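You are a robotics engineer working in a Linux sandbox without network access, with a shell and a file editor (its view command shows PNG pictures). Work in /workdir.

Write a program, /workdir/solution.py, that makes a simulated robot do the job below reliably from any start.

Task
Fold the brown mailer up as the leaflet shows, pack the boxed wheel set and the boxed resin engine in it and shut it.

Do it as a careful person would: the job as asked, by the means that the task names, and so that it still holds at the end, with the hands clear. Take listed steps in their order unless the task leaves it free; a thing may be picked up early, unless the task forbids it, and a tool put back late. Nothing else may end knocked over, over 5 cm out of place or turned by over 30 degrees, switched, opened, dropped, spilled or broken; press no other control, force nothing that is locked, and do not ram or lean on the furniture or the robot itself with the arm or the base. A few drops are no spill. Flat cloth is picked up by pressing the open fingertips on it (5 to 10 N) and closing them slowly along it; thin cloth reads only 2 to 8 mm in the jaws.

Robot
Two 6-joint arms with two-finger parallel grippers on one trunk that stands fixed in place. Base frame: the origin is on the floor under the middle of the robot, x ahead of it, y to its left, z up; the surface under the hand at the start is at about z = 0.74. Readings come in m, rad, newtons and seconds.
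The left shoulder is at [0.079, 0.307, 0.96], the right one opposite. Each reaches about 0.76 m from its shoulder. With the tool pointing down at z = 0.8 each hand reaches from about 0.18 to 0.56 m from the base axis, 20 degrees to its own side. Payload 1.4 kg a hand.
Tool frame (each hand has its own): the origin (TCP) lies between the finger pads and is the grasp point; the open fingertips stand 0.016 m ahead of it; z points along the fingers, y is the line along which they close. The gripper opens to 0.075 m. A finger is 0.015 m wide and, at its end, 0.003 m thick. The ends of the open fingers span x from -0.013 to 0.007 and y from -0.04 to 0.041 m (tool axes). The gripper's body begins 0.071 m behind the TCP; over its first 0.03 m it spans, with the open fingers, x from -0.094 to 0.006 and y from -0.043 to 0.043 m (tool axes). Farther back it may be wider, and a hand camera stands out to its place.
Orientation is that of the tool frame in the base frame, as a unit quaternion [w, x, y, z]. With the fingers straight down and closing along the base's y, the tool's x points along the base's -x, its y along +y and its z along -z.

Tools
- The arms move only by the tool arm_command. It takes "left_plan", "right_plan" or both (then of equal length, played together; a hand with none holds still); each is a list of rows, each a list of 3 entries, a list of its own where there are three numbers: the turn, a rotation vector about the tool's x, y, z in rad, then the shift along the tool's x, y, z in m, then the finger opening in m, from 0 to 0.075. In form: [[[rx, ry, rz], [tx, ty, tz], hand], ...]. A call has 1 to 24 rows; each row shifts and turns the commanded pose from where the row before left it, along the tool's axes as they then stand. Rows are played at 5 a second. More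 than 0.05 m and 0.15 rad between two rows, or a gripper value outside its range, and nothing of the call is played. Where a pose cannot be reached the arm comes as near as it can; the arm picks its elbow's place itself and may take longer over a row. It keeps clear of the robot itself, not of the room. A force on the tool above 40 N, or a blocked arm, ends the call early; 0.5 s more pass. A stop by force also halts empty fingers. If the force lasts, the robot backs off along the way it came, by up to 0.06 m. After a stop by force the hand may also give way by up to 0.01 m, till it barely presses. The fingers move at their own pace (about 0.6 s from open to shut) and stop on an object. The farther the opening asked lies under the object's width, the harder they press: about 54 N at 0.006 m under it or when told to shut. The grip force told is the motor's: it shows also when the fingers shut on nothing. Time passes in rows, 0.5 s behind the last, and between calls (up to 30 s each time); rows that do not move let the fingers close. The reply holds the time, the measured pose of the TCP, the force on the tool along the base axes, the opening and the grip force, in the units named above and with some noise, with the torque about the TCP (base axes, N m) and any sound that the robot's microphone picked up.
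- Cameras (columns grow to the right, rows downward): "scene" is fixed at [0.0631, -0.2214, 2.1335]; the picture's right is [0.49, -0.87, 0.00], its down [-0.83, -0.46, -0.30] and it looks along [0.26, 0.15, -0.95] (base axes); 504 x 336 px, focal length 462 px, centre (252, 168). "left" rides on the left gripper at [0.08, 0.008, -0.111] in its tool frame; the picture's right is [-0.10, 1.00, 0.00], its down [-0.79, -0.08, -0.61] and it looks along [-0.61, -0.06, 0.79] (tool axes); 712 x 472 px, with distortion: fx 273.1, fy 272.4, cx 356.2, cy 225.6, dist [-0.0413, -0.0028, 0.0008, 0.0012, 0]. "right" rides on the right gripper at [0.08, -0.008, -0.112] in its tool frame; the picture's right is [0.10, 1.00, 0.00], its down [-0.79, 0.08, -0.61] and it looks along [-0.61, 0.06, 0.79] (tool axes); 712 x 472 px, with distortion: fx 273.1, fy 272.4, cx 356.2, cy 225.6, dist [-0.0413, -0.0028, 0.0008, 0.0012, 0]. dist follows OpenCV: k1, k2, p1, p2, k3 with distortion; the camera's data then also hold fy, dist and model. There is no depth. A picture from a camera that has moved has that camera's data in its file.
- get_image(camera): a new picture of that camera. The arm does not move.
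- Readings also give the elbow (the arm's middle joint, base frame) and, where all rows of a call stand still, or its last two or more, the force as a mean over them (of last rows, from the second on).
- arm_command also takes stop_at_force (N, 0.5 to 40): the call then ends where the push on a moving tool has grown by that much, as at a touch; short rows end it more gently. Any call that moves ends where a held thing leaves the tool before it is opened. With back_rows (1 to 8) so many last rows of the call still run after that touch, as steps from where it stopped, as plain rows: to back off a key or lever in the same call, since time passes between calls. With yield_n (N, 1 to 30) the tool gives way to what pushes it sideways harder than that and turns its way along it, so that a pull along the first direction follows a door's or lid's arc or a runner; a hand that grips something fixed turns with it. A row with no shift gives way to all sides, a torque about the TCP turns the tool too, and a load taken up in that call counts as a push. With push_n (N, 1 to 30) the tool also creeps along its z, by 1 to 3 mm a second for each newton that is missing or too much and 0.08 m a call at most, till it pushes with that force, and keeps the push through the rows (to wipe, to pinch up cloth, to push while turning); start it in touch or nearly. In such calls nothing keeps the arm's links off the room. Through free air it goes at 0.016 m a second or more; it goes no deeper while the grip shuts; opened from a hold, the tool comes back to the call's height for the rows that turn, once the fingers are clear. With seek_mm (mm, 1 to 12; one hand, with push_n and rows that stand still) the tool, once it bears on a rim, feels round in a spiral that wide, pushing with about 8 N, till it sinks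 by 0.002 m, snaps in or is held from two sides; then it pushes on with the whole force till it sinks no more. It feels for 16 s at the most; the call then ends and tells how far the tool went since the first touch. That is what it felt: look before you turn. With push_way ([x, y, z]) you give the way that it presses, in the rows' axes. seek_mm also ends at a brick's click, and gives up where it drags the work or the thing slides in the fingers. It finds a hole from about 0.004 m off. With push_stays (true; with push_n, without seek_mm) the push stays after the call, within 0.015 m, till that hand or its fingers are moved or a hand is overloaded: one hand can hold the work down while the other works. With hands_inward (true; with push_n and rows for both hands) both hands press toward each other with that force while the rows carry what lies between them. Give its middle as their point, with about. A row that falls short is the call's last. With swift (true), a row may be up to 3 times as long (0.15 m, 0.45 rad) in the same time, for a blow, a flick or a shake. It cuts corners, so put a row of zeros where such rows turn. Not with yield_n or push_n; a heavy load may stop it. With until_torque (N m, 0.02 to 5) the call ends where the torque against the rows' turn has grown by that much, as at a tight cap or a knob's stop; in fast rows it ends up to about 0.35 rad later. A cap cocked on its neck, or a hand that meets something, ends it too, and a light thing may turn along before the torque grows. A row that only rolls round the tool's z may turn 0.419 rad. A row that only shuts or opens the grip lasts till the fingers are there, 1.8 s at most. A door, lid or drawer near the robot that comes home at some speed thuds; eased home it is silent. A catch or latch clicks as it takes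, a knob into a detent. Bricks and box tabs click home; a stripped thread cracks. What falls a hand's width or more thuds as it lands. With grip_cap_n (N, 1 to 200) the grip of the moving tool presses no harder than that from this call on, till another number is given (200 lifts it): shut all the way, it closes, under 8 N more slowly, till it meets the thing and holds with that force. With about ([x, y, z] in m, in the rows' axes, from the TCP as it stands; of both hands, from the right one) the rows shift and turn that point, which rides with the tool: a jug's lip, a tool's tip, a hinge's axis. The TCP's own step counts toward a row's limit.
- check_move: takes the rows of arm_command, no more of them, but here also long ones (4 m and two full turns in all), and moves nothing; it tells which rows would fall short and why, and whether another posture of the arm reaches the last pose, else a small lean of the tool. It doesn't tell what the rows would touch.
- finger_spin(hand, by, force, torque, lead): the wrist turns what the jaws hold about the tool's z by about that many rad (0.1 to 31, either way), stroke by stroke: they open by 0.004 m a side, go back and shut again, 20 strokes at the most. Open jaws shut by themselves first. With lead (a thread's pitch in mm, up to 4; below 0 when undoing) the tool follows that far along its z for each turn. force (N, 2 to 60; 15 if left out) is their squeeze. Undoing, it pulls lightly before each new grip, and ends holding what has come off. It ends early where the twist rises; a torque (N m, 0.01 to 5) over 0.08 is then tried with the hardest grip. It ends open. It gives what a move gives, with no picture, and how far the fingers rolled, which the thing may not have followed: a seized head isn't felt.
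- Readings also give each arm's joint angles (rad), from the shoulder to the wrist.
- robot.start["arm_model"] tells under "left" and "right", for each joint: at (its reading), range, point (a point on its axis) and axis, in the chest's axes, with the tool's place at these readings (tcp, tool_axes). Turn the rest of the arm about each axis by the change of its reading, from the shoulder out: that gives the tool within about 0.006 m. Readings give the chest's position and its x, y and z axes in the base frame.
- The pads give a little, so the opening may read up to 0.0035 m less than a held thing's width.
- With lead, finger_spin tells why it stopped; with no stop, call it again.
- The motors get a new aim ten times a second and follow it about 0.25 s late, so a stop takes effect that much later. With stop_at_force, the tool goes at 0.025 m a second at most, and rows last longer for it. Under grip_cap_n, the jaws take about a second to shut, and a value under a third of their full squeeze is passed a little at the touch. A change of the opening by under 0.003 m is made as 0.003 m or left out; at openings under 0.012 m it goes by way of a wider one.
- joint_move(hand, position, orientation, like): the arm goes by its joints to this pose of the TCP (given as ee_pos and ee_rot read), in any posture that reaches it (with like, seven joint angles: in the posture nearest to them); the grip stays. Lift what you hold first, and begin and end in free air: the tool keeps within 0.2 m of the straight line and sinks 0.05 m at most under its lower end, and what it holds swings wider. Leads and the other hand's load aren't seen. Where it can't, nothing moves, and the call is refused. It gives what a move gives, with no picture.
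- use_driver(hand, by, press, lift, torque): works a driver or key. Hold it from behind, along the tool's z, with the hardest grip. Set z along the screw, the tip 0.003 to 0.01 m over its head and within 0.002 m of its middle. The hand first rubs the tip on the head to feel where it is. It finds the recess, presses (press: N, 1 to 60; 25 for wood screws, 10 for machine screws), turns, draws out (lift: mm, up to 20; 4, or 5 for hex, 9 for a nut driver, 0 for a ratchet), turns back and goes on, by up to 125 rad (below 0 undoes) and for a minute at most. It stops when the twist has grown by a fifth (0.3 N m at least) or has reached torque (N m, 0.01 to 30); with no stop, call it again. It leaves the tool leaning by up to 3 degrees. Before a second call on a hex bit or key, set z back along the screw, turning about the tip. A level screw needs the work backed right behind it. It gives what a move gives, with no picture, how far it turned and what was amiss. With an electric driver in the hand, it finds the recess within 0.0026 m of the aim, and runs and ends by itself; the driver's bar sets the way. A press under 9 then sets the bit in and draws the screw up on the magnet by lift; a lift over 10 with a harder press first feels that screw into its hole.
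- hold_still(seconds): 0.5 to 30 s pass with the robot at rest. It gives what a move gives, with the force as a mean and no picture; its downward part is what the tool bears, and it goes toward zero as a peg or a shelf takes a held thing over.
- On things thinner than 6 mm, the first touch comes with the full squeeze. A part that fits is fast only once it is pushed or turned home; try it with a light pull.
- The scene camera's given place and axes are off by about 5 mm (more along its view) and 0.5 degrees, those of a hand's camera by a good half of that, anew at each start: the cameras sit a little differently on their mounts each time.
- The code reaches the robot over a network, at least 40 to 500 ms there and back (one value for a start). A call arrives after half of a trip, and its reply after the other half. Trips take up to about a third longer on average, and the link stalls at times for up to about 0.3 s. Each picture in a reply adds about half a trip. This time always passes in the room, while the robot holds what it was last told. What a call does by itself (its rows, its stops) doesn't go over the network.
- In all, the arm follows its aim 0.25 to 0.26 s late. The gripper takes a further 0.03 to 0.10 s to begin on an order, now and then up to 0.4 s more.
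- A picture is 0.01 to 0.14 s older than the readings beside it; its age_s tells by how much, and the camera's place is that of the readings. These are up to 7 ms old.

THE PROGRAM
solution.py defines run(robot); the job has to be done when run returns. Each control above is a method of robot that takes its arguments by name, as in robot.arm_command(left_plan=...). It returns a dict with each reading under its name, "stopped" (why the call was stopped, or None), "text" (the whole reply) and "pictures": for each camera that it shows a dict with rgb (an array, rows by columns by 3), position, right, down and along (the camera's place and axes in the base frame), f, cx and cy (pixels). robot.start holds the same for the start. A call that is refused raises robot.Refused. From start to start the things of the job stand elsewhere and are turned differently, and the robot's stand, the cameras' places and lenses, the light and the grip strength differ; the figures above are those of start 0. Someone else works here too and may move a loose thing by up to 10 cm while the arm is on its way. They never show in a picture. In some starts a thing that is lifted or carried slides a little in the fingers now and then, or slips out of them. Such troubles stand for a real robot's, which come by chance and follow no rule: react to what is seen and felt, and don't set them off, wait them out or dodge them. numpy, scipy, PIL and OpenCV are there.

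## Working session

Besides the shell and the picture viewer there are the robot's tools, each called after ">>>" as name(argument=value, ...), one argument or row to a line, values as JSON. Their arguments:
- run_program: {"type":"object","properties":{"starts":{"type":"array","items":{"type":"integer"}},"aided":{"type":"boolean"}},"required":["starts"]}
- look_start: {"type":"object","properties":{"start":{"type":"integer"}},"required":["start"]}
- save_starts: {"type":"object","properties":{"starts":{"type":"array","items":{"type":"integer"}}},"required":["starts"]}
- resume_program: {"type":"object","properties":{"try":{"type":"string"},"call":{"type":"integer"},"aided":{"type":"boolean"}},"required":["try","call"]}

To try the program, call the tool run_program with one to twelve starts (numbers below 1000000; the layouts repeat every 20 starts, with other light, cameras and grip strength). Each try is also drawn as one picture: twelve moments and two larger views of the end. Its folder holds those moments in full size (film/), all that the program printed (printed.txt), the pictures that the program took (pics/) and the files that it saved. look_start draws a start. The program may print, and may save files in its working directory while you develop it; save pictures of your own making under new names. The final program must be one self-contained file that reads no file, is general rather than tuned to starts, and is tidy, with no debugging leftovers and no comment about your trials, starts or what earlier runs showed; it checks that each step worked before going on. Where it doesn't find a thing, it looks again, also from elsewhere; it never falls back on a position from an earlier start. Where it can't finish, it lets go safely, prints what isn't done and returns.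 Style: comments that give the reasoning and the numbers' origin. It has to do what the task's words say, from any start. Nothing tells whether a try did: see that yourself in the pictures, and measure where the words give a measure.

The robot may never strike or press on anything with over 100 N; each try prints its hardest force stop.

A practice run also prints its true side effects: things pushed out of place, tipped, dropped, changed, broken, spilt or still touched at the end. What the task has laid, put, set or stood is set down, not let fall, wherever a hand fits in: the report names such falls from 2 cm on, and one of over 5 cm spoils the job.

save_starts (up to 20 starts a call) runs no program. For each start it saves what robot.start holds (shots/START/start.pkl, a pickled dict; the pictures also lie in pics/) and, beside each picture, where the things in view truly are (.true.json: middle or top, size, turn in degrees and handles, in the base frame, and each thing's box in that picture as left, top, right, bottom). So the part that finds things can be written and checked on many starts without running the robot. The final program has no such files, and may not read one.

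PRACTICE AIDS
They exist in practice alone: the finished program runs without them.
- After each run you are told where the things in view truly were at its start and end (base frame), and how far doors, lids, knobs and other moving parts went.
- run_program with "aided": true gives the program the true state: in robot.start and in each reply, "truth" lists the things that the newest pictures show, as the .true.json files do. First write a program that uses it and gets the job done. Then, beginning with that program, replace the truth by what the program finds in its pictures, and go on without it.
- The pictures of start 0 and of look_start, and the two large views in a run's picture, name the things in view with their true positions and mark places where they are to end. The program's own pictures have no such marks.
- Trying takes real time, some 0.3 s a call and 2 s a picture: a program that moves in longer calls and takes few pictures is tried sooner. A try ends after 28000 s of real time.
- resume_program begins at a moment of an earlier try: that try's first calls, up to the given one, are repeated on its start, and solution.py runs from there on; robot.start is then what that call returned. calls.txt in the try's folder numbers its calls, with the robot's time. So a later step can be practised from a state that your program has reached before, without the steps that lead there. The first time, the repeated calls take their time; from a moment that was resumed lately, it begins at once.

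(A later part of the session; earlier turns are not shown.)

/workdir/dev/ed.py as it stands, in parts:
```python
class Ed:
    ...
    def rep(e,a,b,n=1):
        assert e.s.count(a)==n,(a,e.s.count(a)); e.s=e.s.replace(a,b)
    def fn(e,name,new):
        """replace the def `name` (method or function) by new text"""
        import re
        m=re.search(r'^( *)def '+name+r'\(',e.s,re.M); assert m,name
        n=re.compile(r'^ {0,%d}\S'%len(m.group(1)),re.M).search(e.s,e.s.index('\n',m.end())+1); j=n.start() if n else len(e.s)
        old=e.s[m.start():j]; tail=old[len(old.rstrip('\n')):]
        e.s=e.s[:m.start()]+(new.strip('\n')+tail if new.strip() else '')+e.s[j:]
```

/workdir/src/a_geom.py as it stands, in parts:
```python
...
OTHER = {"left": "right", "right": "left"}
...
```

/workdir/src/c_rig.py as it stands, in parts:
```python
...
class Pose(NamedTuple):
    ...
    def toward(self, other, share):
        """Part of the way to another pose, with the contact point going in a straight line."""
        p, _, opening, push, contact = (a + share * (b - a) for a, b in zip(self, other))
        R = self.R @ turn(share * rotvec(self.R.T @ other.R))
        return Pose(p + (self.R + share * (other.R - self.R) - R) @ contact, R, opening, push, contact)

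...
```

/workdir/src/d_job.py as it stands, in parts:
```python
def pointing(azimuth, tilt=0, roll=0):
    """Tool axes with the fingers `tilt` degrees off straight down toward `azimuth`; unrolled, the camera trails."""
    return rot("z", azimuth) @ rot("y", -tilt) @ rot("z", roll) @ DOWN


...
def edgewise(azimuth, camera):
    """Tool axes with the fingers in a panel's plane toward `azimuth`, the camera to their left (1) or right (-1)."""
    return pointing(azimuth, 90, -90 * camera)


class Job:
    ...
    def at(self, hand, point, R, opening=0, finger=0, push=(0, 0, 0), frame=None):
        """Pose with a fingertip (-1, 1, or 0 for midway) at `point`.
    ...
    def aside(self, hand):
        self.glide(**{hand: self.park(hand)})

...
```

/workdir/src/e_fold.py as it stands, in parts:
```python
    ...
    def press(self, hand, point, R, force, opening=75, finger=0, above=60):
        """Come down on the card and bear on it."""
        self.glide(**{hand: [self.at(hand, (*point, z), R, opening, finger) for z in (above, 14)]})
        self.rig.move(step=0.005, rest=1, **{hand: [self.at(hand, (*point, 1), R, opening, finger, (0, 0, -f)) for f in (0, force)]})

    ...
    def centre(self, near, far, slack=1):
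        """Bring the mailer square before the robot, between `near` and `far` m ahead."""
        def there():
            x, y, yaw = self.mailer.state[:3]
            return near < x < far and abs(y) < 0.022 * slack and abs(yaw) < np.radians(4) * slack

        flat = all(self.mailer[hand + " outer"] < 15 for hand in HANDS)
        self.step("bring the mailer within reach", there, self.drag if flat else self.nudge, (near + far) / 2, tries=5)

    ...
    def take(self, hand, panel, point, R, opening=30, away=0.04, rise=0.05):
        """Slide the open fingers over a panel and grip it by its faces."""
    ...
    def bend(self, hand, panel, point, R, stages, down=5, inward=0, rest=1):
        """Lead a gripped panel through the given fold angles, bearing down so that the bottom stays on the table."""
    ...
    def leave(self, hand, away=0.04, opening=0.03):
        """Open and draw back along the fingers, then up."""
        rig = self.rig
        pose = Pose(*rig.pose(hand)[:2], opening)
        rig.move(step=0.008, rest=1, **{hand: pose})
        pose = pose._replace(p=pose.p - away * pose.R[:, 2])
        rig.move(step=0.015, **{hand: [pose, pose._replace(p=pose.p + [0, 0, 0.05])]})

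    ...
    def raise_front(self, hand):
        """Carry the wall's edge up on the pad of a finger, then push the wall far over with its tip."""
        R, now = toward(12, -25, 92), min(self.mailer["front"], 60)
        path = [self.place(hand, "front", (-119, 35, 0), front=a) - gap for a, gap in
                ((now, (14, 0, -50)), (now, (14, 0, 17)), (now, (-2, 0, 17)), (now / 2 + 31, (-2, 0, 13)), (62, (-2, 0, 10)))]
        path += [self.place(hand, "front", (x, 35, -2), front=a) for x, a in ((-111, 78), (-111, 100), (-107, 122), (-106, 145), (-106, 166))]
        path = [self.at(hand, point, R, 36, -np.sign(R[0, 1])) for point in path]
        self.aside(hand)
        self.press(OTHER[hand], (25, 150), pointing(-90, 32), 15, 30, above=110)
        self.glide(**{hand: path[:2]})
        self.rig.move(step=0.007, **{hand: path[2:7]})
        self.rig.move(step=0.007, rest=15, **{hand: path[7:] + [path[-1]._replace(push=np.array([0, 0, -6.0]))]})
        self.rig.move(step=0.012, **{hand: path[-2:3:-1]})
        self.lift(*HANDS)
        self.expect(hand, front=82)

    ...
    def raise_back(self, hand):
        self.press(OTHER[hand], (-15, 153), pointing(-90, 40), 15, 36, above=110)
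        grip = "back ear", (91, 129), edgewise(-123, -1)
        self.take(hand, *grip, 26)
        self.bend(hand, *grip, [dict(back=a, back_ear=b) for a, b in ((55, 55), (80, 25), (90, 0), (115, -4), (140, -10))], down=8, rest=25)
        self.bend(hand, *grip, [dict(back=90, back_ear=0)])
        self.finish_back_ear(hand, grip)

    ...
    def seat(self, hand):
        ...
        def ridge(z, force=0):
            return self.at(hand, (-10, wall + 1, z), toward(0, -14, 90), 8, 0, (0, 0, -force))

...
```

```bash
cd /workdir; cat dev/harness.py dev/x1.py dev/mk.py dev/ed.py; cat dev/dry.py
```

```text
# ---- development harness
import pickle, base64, time, traceback
np.set_printoptions(precision=1,suppress=True,linewidth=220)
SHORT={'front wall':'F','back wall':'B','lid':'L','tuck flap':'T'}
LONG={'front wall':'front','back wall':'back','lid':'lid','tuck flap':'flap'}
for _h in HANDS:
    for _a,_b,_c in(('front ear','fe','front ear'),('back ear','be','back ear'),('outer wall','o','outer'),('wall top','t','top'),('inner wall','i','inner'),('lid wing','w','wing')):
        SHORT[_h+' '+_a]=_h[0]+_b; LONG[_h+' '+_a]=_h+' '+_c
class Spy:
    def __init__(s,robot,n=0):
        s._r=robot; s.start=robot.start; s.Refused=robot.Refused; s.n=n; s.log=[]; s.truth=robot.start.get('truth'); s.rig=None; s.job=None; s.verbose=False; s.prev={}
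    def true_mailer(s):
        return s.prev
    def changes(s):
        out=[]
        for t in s.truth or []:
            n=t['name']
            if n=='brown mailer': k,v='M',(round(t['centre'][0]*1000),round(t['centre'][1]*1000),round(t['centre'][2]*1000-741),round(t['yaw']+90),t['tilt'])
            elif n.startswith('boxed'): k,v=n[6:11],(round(t['centre'][0]*1000),round(t['centre'][1]*1000),round(t['centre'][2]*1000-749),round(t['yaw']),t['tilt'])
            elif 'now' in t and n[13:] in SHORT: k,v=SHORT[n[13:]],round(t['now'])
            else: continue
            if s.prev.get(k,0)!=v: out.append(f'{k}={v}'.replace(' ',''))
            s.prev[k]=v
        T={t['name'][13:]:t for t in s.truth or []}
        for k,wall,sg in(('B','back',1),('F','front',-1)):
            ears=[T[n] for n in T if n.endswith(wall+' ear')]
            if wall+' wall' not in T and ears and 'M' in s.prev:
                M=s.prev['M']; t=ears[0]; c=rot('z',M[3]).T@(np.array(t['centre'])*1000-[M[0],M[1],741+M[2]])
                if len(ears)>1: c2=rot('z',M[3]).T@(np.array(ears[1]['centre'])*1000-[M[0],M[1],741+M[2]])
                a=lambda c,t:np.degrees(np.arctan2(c[2],sg*c[0]-56.5)-np.arctan2(25*np.sin(np.radians(t['now'])),30))
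                v=round(a(c,t) if len(ears)<2 else (a(c,t)+a(c2,ears[1]))/2)
                if abs(v-s.prev.get(k,0))>4: out.append(f'{k}~{v}'); s.prev[k]=v
        return ' '.join(out)
    def __getattr__(s,name):
        def call(**kw):
            r=getattr(s._r,name)(**kw); s.n+=1; s.truth=r.get('truth')
            ex={k:v for k,v in r.items() if not k.startswith(('left_','right_','chest','text','time','truth','pictures','taken','stops so','stopped in')) and 'joints allow' not in k and v}
            ch=s.changes(); msg=''
            e=dict(n=s.n,name=name,r={k:v for k,v in r.items() if k!='pictures'},true=dict(s.prev))
            if name=='get_image':
                e.update(cam=kw['camera'],pic=r['pictures'][kw['camera']],reading={k:v for k,v in s.rig.reading.items() if k!='pictures'},x=s.rig.calibration.x.copy()); msg='pic '+kw['camera']
                if getattr(s.job,'mailer',None) is not None: e['state']=s.job.mailer.state.copy()
            elif 'left_ee_pos' in r and s.rig:
                s.rig.reading=r; m=getattr(s.job,'mailer',None)
                for h in HANDS:
                    if h+'_plan' in kw and m is not None:
                        p,R,g,*_=s.rig.pose(h); f=lambda v:','.join('%.0f'%x for x in v); mir=np.array([1,SIDE[h],1])
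                        tips=[m.axes.T@(p+R@[0.004,k*SIDE[h]*g/2,0.016]-m.origin)*1000*mir for k in((-1,1) if g>0.006 else (0,))]
                        msg+=' %s %s F%s%s'%(h[0].upper(),'|'.join(map(f,tips)),','.join('%.1f'%x for x in m.axes.T@s.rig.force(h)*mir),' g%.0f/%.0f'%(g*1000,r[h+'_grasp_force']) if g>0.0005 else '')
                msg=msg.replace(', ',',')
                e['poses']={h:tuple(s.rig.pose(h)) for h in HANDS}; e['cmd']=dict(s.rig.command); e['aim']={h:tuple(a) for h,a in s.rig.aim.items()}
                if m is not None: e['state']=m.state.copy()
            s.log.append(e)
            if s.verbose or ex: LOG(s.n,msg,ch,ex or '')
            return r
        return call
_lines=[]
def LOG(*a): _lines.append(' '.join(str(x) for x in a))
def ckpt(job,name):
    spy=job.rig.robot; job.rig.robot=None
    def st(o):
        if isinstance(o,(Rig,Calibration,Arm,Mailer)): return ('__obj__',type(o).__name__,st(o.__dict__))
        if isinstance(o,Pose): return tuple(o)
        if isinstance(o,dict): return {k:st(v) for k,v in o.items() if k!='pictures'}
        return o
    pickle.dump((spy.n,spy.prev,st(job.__dict__)),open(f'ck_{name}.pkl','wb')); job.rig.robot=spy
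    LOG('CKPT',name,spy.n)
def restore(o):
    if isinstance(o,tuple) and len(o)==3 and isinstance(o[0],str) and o[0]=='__obj__':
        x=object.__new__(globals()[o[1]]); x.__dict__.update(restore(o[2]))
        if o[1]=='Rig': x.__dict__.setdefault('slack',{h:np.zeros(6) for h in HANDS}); x.__dict__.setdefault('carrying',False)
        return x
    if isinstance(o,dict): return {k:restore(v) for k,v in o.items()}
    return o
def run(robot):
    if STATE:
        n,prev,d=pickle.loads(base64.b64decode(STATE)); spy=Spy(robot,n); spy.prev=prev
        job=object.__new__(Job); job.__dict__.update(restore(d)); job.rig.robot=spy; job.rig.aim={h:Pose(*a) for h,a in job.rig.aim.items()}
    else:
        spy=Spy(robot); job=Job(spy)
    spy.rig=job.rig; spy.job=job
    try: experiment(job,spy)
    except Exception as x: LOG([(f.name,f.line[:60]) for f in traceback.extract_tb(x.__traceback__)[1:]],repr(x)); print('EXC')
    ckpt(job,'end')
    pickle.dump(spy.log,open('log.pkl','wb')); open('log.txt','w').write('\n'.join(_lines)+'\n')
def thing(spy,name):
    t=[t for t in spy.truth if t['name']==name]; return t[0] if t else None
def sync(job,spy):
    m=np.array(spy.prev['M'],float); m=np.array([m[0]/1000,m[1]/1000,np.radians(m[3])])
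    if not hasattr(job,'off'): job.off=job.mailer.state[:3]-m
    job.mailer.state[:3]=m+job.off
    for k,v in SHORT.items():
        if v in spy.prev: job.mailer[LONG[k]]=spy.prev[v]
def _state(m): return ' '.join('%s=%.0f'%(SHORT[k],m[v]) for k,v in LONG.items() if abs(m[v])>2)
def _track(job,views):
    sync(job,job.rig.robot); LOG('  M',job.rig.robot.prev['M'],_state(job.mailer))
def _locate(job,kind):
    spy=job.rig.robot; k=('boxed '+kind.name)[6:11]
    job.rig.look('scene'); sync(job,spy)
    x,y,_,yaw,_=spy.prev[k]; h='left' if y>0 else 'right'
    if job.room(np.array([x/1000,y/1000,0]))>0.04:
        job.glide(**{h:job.at(h,(-15,0,110),pointing(0,35 if x>560 else 25),0,frame=kind._replace(origin=np.array([x/1000,y/1000,TABLE])))})
    job.rig.look(h); x,y,_,yaw,_=spy.prev[k]; LOG('  item',k,spy.prev[k])
    return kind._replace(origin=np.array([x/1000+job.off[0],y/1000+job.off[1],TABLE]),yaw=np.radians(yaw))
def _note(job,what): ckpt(job,str(job.rig.robot.n)); _lines[-1]='STEP %d %s t=%.0f'%(job.rig.robot.n,what,job.rig.reading['time'])
Job.note=_note
if not hasattr(Job,'track'): Job.track=_track
if not hasattr(Job,'locate'): Job.locate=_locate
def experiment(job,spy):
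    spy.verbose=True
    if job.mailer is None: job.calibrate(); sync(job,spy); ckpt(job,'cal')
    if not hasattr(job,'flat'): job.seen={}; job.prepare()
    if job.mailer['right top']<85: job.fold()
    if job.mailer['left wing']<20:
        for kind in ITEMS: job.note('pack'); job.pack(kind)
    job.shut()
    job.glide(**{h:job.park(h) for h in HANDS})
# mk.py x1 [RUN CKPT [CALL]]: CALL moves the checkpoint's arm state to that call of the same run
import sys,glob,base64,pickle
import numpy as np
src=''.join(open(f).read() for f in sorted(glob.glob('/workdir/src/*.py')))
st=''
if len(sys.argv)>2:
    d=sorted(glob.glob(f'/workdir/runs/{sys.argv[2]}{"" if "_" in sys.argv[2] else "_*"}'))[-1]; b=open(f'{d}/ck_{sys.argv[3]}.pkl','rb').read()
    if len(sys.argv)>4:
        _,_,J=pickle.loads(b); n=int(sys.argv[4]); L=pickle.load(open(d+'/log.pkl','rb')); e=[e for e in L if e['n']<=n and 'cmd' in e][-1]; R=J['rig'][2]
        R['reading']=e['r']; R['command']=e['cmd']; R['aim']=e.get('aim') or {h:(*e['poses'][h][:2],0 if e['r'][h+'_grasp_force']>3 else e['poses'][h][2]) for h in e['poses']}
        if 'state' in e: J['mailer'][2]['state']=e['state']
        b=pickle.dumps((n,e['true'],J))
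    st=base64.b64encode(b).decode(); print(d,pickle.loads(b)[0])
out=src+'\n'+open('/workdir/dev/harness.py').read()+f'\nSTATE={st!r}\n'+open('/workdir/dev/'+sys.argv[1]+'.py').read()
compile(out,'solution.py','exec'); open('/workdir/solution.py','w').write(out)
class Ed:
    def __init__(e,name):
        import glob; e.p=glob.glob(f'/workdir/src/{name}*.py')[0]; e.s=open(e.p).read()
    def __enter__(e): return e
    def __exit__(e,t,*a):
        if t is None: open(e.p,'w').write(e.s)
    def rep(e,a,b,n=1):
        assert e.s.count(a)==n,(a,e.s.count(a)); e.s=e.s.replace(a,b)
    def fn(e,name,new):
        """replace the def `name` (method or function) by new text"""
        import re
        m=re.search(r'^( *)def '+name+r'\(',e.s,re.M); assert m,name
        n=re.compile(r'^ {0,%d}\S'%len(m.group(1)),re.M).search(e.s,e.s.index('\n',m.end())+1); j=n.start() if n else len(e.s)
        old=e.s[m.start():j]; tail=old[len(old.rstrip('\n')):]
        e.s=e.s[:m.start()]+(new.strip('\n')+tail if new.strip() else '')+e.s[j:]
# kinematic dry run of solution.py: reach, body and arm-arm margins
import sys
D={}; exec(open('/workdir/dev/design.py').read(),D)
G={}; exec(open('/workdir/solution.py').read(),G); np=G['np']; import pickle,base64,os,traceback
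n,prev,d=pickle.loads(base64.b64decode(G['STATE'])); Pose=G['Pose']; HANDS=G['HANDS']
job=object.__new__(G['Job']); job.__dict__.update(G['restore'](d)); rig=job.rig; rig.aim={h:Pose(*a) for h,a in rig.aim.items()}
class S:
    verbose=False; log=[]
    def __getattr__(s,k): return lambda **kw:{}
spy=S(); spy.prev=prev; rig.robot=spy
for a in sys.argv[1:]:
    k,v=a.split('='); 
    if k=='x': job.mailer.state[0]=float(v)
    else: prev[k]=float(v)
G['sync'](job,spy)
for a in sys.argv[1:]:
    if a[:2]=='x=': job.mailer.state[0]=float(a[2:])
G['ckpt']=lambda *a:None; G['sync']=lambda *a,**k:None; rig.look=lambda c:None
Q={h:rig.joints(h) for h in HANDS}; cur={h:Pose(*rig.command[h],rig.aim[h].opening) for h in HANDS}; T=[0]; LAST=[0]
def where(): return '<'.join([f.name for f in traceback.extract_stack() if f.name not in('<module>','where','play','move','plan','go','step','experiment','fold','shut')][::-1][:3])
SRC=open('/workdir/solution.py').read().split('\n')
def play(poses,squeeze=None,*a,**k):
    bd=gap=99; jm=(99,)
    for i in range(max(map(len,poses.values()))):
        T[0]+=0.2
        for h in poses: cur[h]=poses[h][i]; Q[h]=rig.arms[h].inverse(cur[h].p,cur[h].R,Q[h])[0]
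        for h in poses: l=rig.arms[h].limits; m=np.degrees(np.minimum(Q[h]-l[:,0],l[:,1]-Q[h])); jm=min(jm,(round(m.min()),h[0]+str(m.argmin()+1)))
        if i%2 and i<len(poses[h])-1: continue
        C={h:D['cloud'](h,cur[h],Q[h]) for h in HANDS}
        for h in poses: c,r=C[h]; bd=min(bd,(np.hypot(np.maximum(c[:,0]-150,0),np.maximum(c[:,2]-880,0))-r).min())
        (a,ra),(b,rb)=C.values(); gap=min(gap,(np.linalg.norm(a[:,None]-b,axis=2)-ra[:,None]-rb).min())
    T[0]+=0.8
    for h in poses:
        r=rig.reading; rig.command[h]=cur[h][:2]; r[h+'_ee_pos']=cur[h].p; r[h+'_ee_rot']=np.roll(G['Rotation'].from_matrix(cur[h].R).as_quat(),1); r[h+'_joint angles']=np.insert(Q[h],2,0); r[h+'_grip_width']=cur[h].opening+(0.008 if squeeze==9 else 0); r[h+'_grasp_force']=10
    hits=[h[0]+':%s:%.0f(%s@%.0f)'%(k,*v) for h in HANDS for k,v in D['clear'](rig.aim[h]._replace(opening=max(rig.aim[h].opening,0.003)),job.mailer,lim=5).items() if v[2]>42 or k=='table' and v[0]<-3.5]
    if hits and hits!=LAST[0] and os.environ.get('NEAR'): print('near',*hits,where()[-50:])
    LAST[0]=hits
    if bd<20 or gap<15 or jm[0]<8: print('body %.0f gap %.0f'%(bd,gap),jm,where())
rig.play=play; rig.pose=lambda h:Pose(*rig.aim[h][:2],rig.reading[h+'_grip_width'])
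plan0=rig.plan
def plan(paths,step):
    r=plan0(paths,step)
    if r and step>=0.015:
        for h in r:
            worst={}
            for i,P in enumerate(r[h][2:]):
                q=rig.arms[h].inverse(P.p,P.R,Q[h])[0]; sh,tw=rig.calibration.error(h,q)
                for k,v in D['clear'](P._replace(p=P.p+sh,R=tw@P.R),job.mailer,lim=3).items(): worst[k]=min(worst.get(k,(99,)),(*v,i+2))
            if worst: print('PATH',h,*['%s:%.0f(%s@%.0f row%d'%(k,*v)+'/%d)'%len(r[h]) for k,v in worst.items()],where()[:110])
    if r is None:
        print('UNREACHABLE',[['j%d:%.0f'%(x[2]+1,x[1]) for x in [D['reach'](h,P) for P in paths[h]]] for h in paths],where())
        for h in paths: Q[h]=D['reach'](h,paths[h][-1])[0]
        return {h:[Pose(*rig.arms[h].forward(Q[h])[:2],paths[h][-1].opening)] for h in paths}
    return r
rig.plan=plan
def _loc(job,kind):
    x,y,_,yaw,_=prev[kind.name[:5]]
    return kind._replace(origin=job.seen.get(kind.name,np.array([x/1000,y/1000,0.74]))*[1,1,0]+[0,0,.74],yaw=np.radians(yaw))
G['Job'].locate=_loc; G['Job'].track=lambda *a,**k:None; G['Job'].note=lambda j,w:print('--',w,round(T[0])); rig.trim=lambda h:None; rig.carrying=False
G['experiment'](job,spy); print('dry ok, %.0f s'%T[0])
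print(*[l for l in G['_lines'] if l.startswith('tilt')],sep='\n')
```

```bash
cd /workdir; cat src/a_geom.py
```

```text
import itertools
import re
from typing import NamedTuple

import cv2
import numpy as np
from scipy.ndimage import gaussian_filter1d
from scipy.spatial.transform import Rotation

HANDS = ("left", "right")
SIDE = {"left": 1, "right": -1}
OTHER = {"left": "right", "right": "left"}
TABLE = 0.74                      # table top; the calibration refers each arm to it
DOWN = np.diag([-1.0, 1.0, -1.0])  # fingers straight down, closing along y
OPEN = 0.075
MM = 0.001
CAMERA = np.array([0.08, 0.0, -0.111])   # a hand camera's place in its tool frame


# --------------------------------------------------------------------------- geometry

def turn(vector):
    """Rotation matrix of a rotation vector."""
    return cv2.Rodrigues(np.asarray(vector, float))[0]


def rot(axis, degrees):
    return turn(np.eye(3)["xyz".index(axis)] * np.radians(degrees))


def rotvec(matrix):
    return Rotation.from_matrix(matrix).as_rotvec()


def unit(v):
    return v / (np.linalg.norm(v, axis=-1, keepdims=True) + 1e-12)


def limited(v, most):
    return v * min(1, most / (np.linalg.norm(v) + 1e-12))


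def dot(a, b):
    return (a * b).sum(-1)


def read_pose(reply, hand):
    w, x, y, z = reply[hand + "_ee_rot"]
    return np.array(reply[hand + "_ee_pos"]), Rotation.from_quat([x, y, z, w]).as_matrix()


class Arm:
    """Kinematics of one arm, and a linear model of how its true pose differs from the read one."""

    JOINTS = [0, 1, 3, 4, 5, 6]   # the third of the seven readings is a dummy
    # Spread of the error terms: six joint zeros, sag of four joints, shift and tilt of the arm's foot.
    SPREAD = np.r_[np.radians([0.7, 1.0, 1.0, 3.5, 3.0, 3.0]), np.radians([0.5, 0.4, 0.6, 0.6]),
                   0.013, 0.011, 0.008, np.radians([0.8, 1.2])]
    STIFFNESS = np.array([80, 80, 80, 10, 10, 10])   # N m / rad: motor torque over the joint's lag
    DRAG = np.radians([0.17, 0.4, 0.35, 0.25, 0.25, 0.28])   # friction leaves a joint this far behind

    def __init__(self, model, chest):
        j = self.JOINTS
        self.q0 = np.array(model["at"])[j]
        self.limits = np.array(model["range"])[j]
        self.points = np.array(model["point"])[j] + chest
        self.axes = unit(np.array(model["axis"])[j])
        self.tcp = np.array(model["tcp"]) + chest
        self.tool = turn(rotvec(np.array(model["tool_axes"]).T))

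    def forward(self, q):
        """TCP, tool axes, and a point and the direction of each joint's axis."""
        R, t, points, axes = np.eye(3), np.zeros(3), [], []
        for point, axis, angle in zip(self.points, self.axes, q - self.q0):
            points.append(R @ point + t)
            axes.append(R @ axis)
            R = R @ turn(axis * angle)
            t = points[-1] - R @ point
        return R @ self.tcp + t, R @ self.tool, np.array(points), np.array(axes)

    def inverse(self, p, R, q):
        """Joint angles for a pose, starting from q, and by how much (m) they miss it.

        A degree counts as one millimetre only, so at a joint's end the hand leans and keeps its place."""
        low, high = (self.limits + [0.03, -0.03]).T
        for _ in range(30):
            p1, R1, points, axes = self.forward(q)
            miss = np.r_[p - p1, 0.057 * rotvec(R @ R1.T)]
            J = np.vstack([np.cross(axes, p1 - points).T, 0.057 * axes.T])
            J = J * np.where(J.T @ miss > 0, q < high, q > low)
            step = np.linalg.solve(J.T @ J + 5e-5 * np.eye(6), J.T @ miss)
            if np.abs(step).max() < 2e-4:
                break
            q = np.clip(q + step * min(1.0, 0.4 / np.abs(step).max()), low, high)
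        return q, np.linalg.norm(miss)

    def jacobian(self, q, at):
        """Shift of the point `at` and turn of the tool for each joint's turn."""
        _, _, points, axes = self.forward(q)
        return np.vstack([np.cross(axes, at - points).T, axes.T])

    def lead(self, q, at, force):
        """The joint angles to command so that the soft arm stands at q and pushes with `force` at `at`."""
        q = q + force @ self.jacobian(q, at)[:3] / self.STIFFNESS
        return np.clip(q, self.limits[:, 0] + 0.03, self.limits[:, 1] - 0.03)

    def error_basis(self, q, at):
        """Shift of the point `at` and turn of the tool for each error term."""
        _, R, points, axes = self.forward(q)
        J = self.jacobian(q, at)
        # A joint sags with the lever of the hand's weight, here as a share of the longest lever.
        lever = dot(axes, np.cross(points[5] - points, [0, 0, -1.0]))[1:5] / [0.45, 0.3, 0.11, 0.04]
        tilt = np.vstack([np.cross(np.eye(3)[:2], at - points[0]).T, np.eye(3)[:, :2]])
        return np.hstack([J, J[:, 1:5] * lever, np.eye(6)[:, :3], tilt])


# --------------------------------------------------------------------------- the mailer

# Mailer frame: origin on the table under the middle of the bottom, x toward the lid, y to the left.
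# Sizes in mm, as measured on the flat blank.
CARD = 2.8
HALF_X, HALF_Y, WALL = 56.5, 93.3, 63.0


def _panels():
    """name: (parent, point on the crease, its axis, outline); a fold counts positive inward."""
    def both(points):
        return points + [(x, -y) for x, y in points[::-1]]

    panels = {
        "bottom": (None, (0, 0), (0, 0), both([(-56.5, 93.3), (56.5, 93.3)])),
        "front": ("bottom", (-56.5, 0), (0, 1), both([(-119.4, 90), (-56.5, 90)])),
        "back": ("bottom", (56.5, 0), (0, -1), both([(56.5, 90), (119.4, 90)])),
        "lid": ("back", (119.4, 0), (0, -1), both([(119.4, 83), (229.2, 83)])),
        "flap": ("lid", (229.2, 0), (0, -1), both([(229.2, 82), (262, 82), (273, 79), (281, 71), (284, 60)])),
    }
    ear = [(58.5, 90), (58.5, 140), (62, 143.5), (100.5, 143.5), (114, 120), (117, 90)]
    wing = [(120.5, 83), (123, 99), (131, 112), (144, 124), (166, 139), (200, 139.5), (220, 83)]
    for hand, s in SIDE.items():
        for name, parent, y0, outline in (
                ("front ear", "front", 90, [(-x, y) for x, y in ear]),
                ("back ear", "back", 90, ear),
                ("outer", "bottom", 93.3, [(-56.5, 93.3), (-56.5, 156.3), (56.5, 156.3), (56.5, 93.3)]),
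                ("top", hand + " outer", 156.3, [(-54, 156.3), (-53.5, 163.1), (53.5, 163.1), (54, 156.3)]),
                ("inner", hand + " top", 163.1, [(-53.5, 163.1), (-50.5, 225), (50.5, 225), (53.5, 163.1)]),
                ("wing", "lid", 83, wing)):
            panels[f"{hand} {name}"] = (parent, (0, s * y0), (s, 0), [(x, s * y) for x, y in outline])
    return panels


PANELS = _panels()
NAMES = list(PANELS)


def panel_name(hand, name):
    """The full name of a panel; of a pair, the one on that hand's side."""
    name = name.replace("_", " ")
    return name if name in PANELS else f"{hand} {name}"


def _sides(name):
    """(start, end, outward normal) of each side of a panel's outline, in m."""
    corners = np.array([(x, y, 0) for x, y in PANELS[name][3]]) * MM
    for a, b in zip(corners, np.roll(corners, -1, 0)):
        normal = unit(np.cross(b - a, [0, 0, 1]))
        yield a, b, normal * np.sign(normal @ (a - corners.mean(0)))


def _marks():
    """Points every 4 mm along cut edges and creases: panel, place, outward normal, is-crease."""
    def on_crease(point, name):
        _, (x, y), axis, outline = PANELS[name]
        k = 1 if axis[0] else 0
        ends = [c[1 - k] for c in outline if c[k] == (x, y)[k]]
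        return abs(point[k] / MM - (x, y)[k]) < 0.1 and min(ends) - 8 < point[1 - k] / MM < max(ends) + 8

    rows = []
    for i, name in enumerate(NAMES):
        children = [n for n in NAMES if PANELS[n][0] == name]
        for a, b, normal in _sides(name):
            count = int(np.linalg.norm(b - a) / 0.004)
            for share in (np.arange(count if count > 1 else 0) + 0.5) / max(count, 1):
                point = a + (b - a) * share
                if not any(on_crease(point, child) for child in children):
                    rows.append((i, point, normal, i > 0 and on_crease(point, name)))
    return [np.array(column) for column in zip(*rows)]


MARK_PANEL, MARK_AT, MARK_NORMAL, MARK_CREASE = _marks()
BOUNDS = [np.array([np.r_[n, -n @ a] for a, _, n in _sides(name)]) for name in NAMES]


def _carried(name, by):
    return name is not None and (name == by or _carried(PANELS[name][0], by))


CARRIES = np.array([[_carried(name, by) for name in NAMES] for by in NAMES])


class Mailer:
    """state: x, y, yaw, then the fold angle (rad) of each panel but the bottom."""

    def __init__(self, x, y, yaw):
        self.state = np.r_[x, y, yaw, np.zeros(len(NAMES) - 1)]

    @staticmethod
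    def index(name):
        return 2 + NAMES.index(name)

    def __getitem__(self, name):
        return float(np.degrees(self.state[self.index(name)]))

    def __setitem__(self, name, degrees):
        self.state[self.index(name)] = np.radians(degrees)

    def moved(self, change):
        other = Mailer(0, 0, 0)
        other.state = self.state + change
        return other

    def folded(self, hand, **folds):
        other = self.moved(0)
        for name, degrees in folds.items():
            other[panel_name(hand, name)] = degrees
        return other

    @property
    def axes(self):
        return turn([0, 0, self.state[2]])

    @property
    def origin(self):
        return np.array([self.state[0], self.state[1], TABLE])

    def frames(self):
        """For each panel the turn and shift that take its flat mid-plane to the base frame."""
        Rs, ts = [self.axes], [self.origin + [0, 0, CARD / 2 * MM]]
        for name in NAMES[1:]:
            parent, point, axis, _ = PANELS[name]
            k, point = NAMES.index(parent), np.array([*point, 0]) * MM
            Rs.append(Rs[k] @ turn(np.array([*axis, 0]) * self.state[self.index(name)]))
            ts.append(ts[k] + Rs[k] @ point - Rs[-1] @ point)
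        return np.array(Rs), np.array(ts)

    def marks(self, eye):
        """The marks that no panel hides from `eye`: index, place, outward normal, face normal."""
        Rs, ts = self.frames()
        R = Rs[MARK_PANEL]
        at = np.einsum("nij,nj->ni", R, MARK_AT) + ts[MARK_PANEL]
        seen = np.ones(len(at), bool)
        for Rk, tk, bounds in zip(Rs, ts, BOUNDS):
            a, e = (at - tk) @ Rk, (eye - tk) @ Rk
            behind = a[:, 2] * np.sign(e[2]) < -0.001
            hit = a + (e - a) * (a[:, 2] / (a[:, 2] - e[2] + 1e-12))[:, None]
            seen &= ~(behind & (hit @ bounds[:, :3].T + bounds[:, 3] < 0.002).all(1))
        k = np.flatnonzero(seen)
        return k, at[k], np.einsum("nij,nj->ni", R[k], MARK_NORMAL[k]), R[k, :, 2]

    def motion(self, k, at):
        """How the marks k move with each entry of the state: (marks, state, 3)."""
        Rs, ts = self.frames()
        out = np.zeros((len(k), len(self.state), 3))
        out[:, 0, 0] = out[:, 1, 1] = 1
        out[:, 2] = np.cross([0, 0, 1], at - self.origin)
        for i, name in enumerate(NAMES[1:], 1):
            _, point, axis, _ = PANELS[name]
            pivot = Rs[i] @ [*point, 0] * MM + ts[i]
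            out[:, 2 + i] = np.cross(Rs[i] @ [*axis, 0], at - pivot) * CARRIES[i, MARK_PANEL[k]][:, None]
        return out


class Item(NamedTuple):
    """One of the boxes to pack: its size (mm), and where it lies, with its length along `yaw`."""
    name: str
    size: tuple
    origin: np.ndarray = None
    yaw: float = 0.0

    @property
    def axes(self):
        return turn([0, 0, self.yaw])


ITEMS = Item("wheel set", (85, 48, 19)), Item("resin engine", (75, 45, 18))
```

```bash
cd /workdir; cat > /tmp/e1.py <<'EOF'
exec(open('/workdir/dev/ed.py').read())
with Ed('e_') as e:
    e.rep("R, now = toward(12, -25, 92), min(self.mailer[\"front\"], 60)","R, now = toward(12, -28, 92), min(self.mailer[\"front\"], 60)")
    e.rep("self.press(OTHER[hand], (25, 150), pointing(-90, 32), 15, 30, above=110)","self.press(OTHER[hand], (28, 60), pointing(-90, 35), 22, 4, above=110)")
    e.rep("self.press(OTHER[hand], (-15, 153), pointing(-90, 40), 15, 36, above=110)\n        grip = \"back ear\", (91, 129)","self.press(OTHER[hand], (-15, 153), pointing(-90, 45), 15, 36, above=110)\n        grip = \"back ear\", (91, 122)")
    e.rep("return self.at(hand, (-10, wall + 1, z), toward(0, -14, 90), 8, 0, (0, 0, -force))","return self.at(hand, (-24, wall - 6, z), toward(14, 0, 230), 1, 0, (0, 0, -force))")
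    e.fn('nudge','''
    def carry(self, x):
        """Slide and turn the mailer by its raised front wall."""
        hand = "left" if self.mailer.state[1] > 0 else "right"
        grip = "front", (-104, 28), edgewise(-15, 1)
        self.aside(OTHER[hand])
        self.take(hand, *grip, 36)
        self.mailer.state[:3] = x, 0, 0
        self.bend(hand, *grip, [{}], down=1.5, rest=3)
        self.leave(hand)
''')
    e.rep("self.drag if flat else self.nudge","self.drag if flat else self.carry")
EOF
python3 /tmp/e1.py; python3 dev/mk.py x1 092_start26 cal && python3 dev/dry.py | grep -v "lift<\|free_box\|^--"
```

```text
/workdir/runs/092_start26 31
PATH left lfe:1(u+1@66 row11/12) glide<press<anchor
PATH right rfe:-4(f-1@13 row2/12) ro:-5(f-1@29 row3/12) rt:-7(f-1@35 row3/12) ri:-13(palm@99 row2/12) overbend_side
PATH right ri:-3(f-1@41 row8/9) glide<take<erect
PATH left table:-1(f-1@0 row2/3) pack
PATH right table:-1(f+1@0 row2/3) pack
body 99 gap 99 (3, 'r4') glide<take<crease_flap
body 99 gap 99 (5, 'r4') take<crease_flap
body 99 gap 99 (3, 'r6') glide<pinch_wing
dry ok, 990 s
tilt back ear {20: 4, 23: 11, 26: 16}
tilt back ear {20: 4, 23: 10, 26: 16}
tilt inner {20: 21, 23: 11, 26: 1}
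tilt inner {20: 24, 23: 20, 26: 9}
tilt front {20: 2, 23: 6, 26: 11}
tilt front {20: 2, 23: 6, 26: 11}
```

```bash
cd /workdir; python3 dev/mk.py x1; du -sh runs; df -h . | tail -1
```

```text
3.0G	runs
/dev/vda        252G  4.5G   77G   6% /
```

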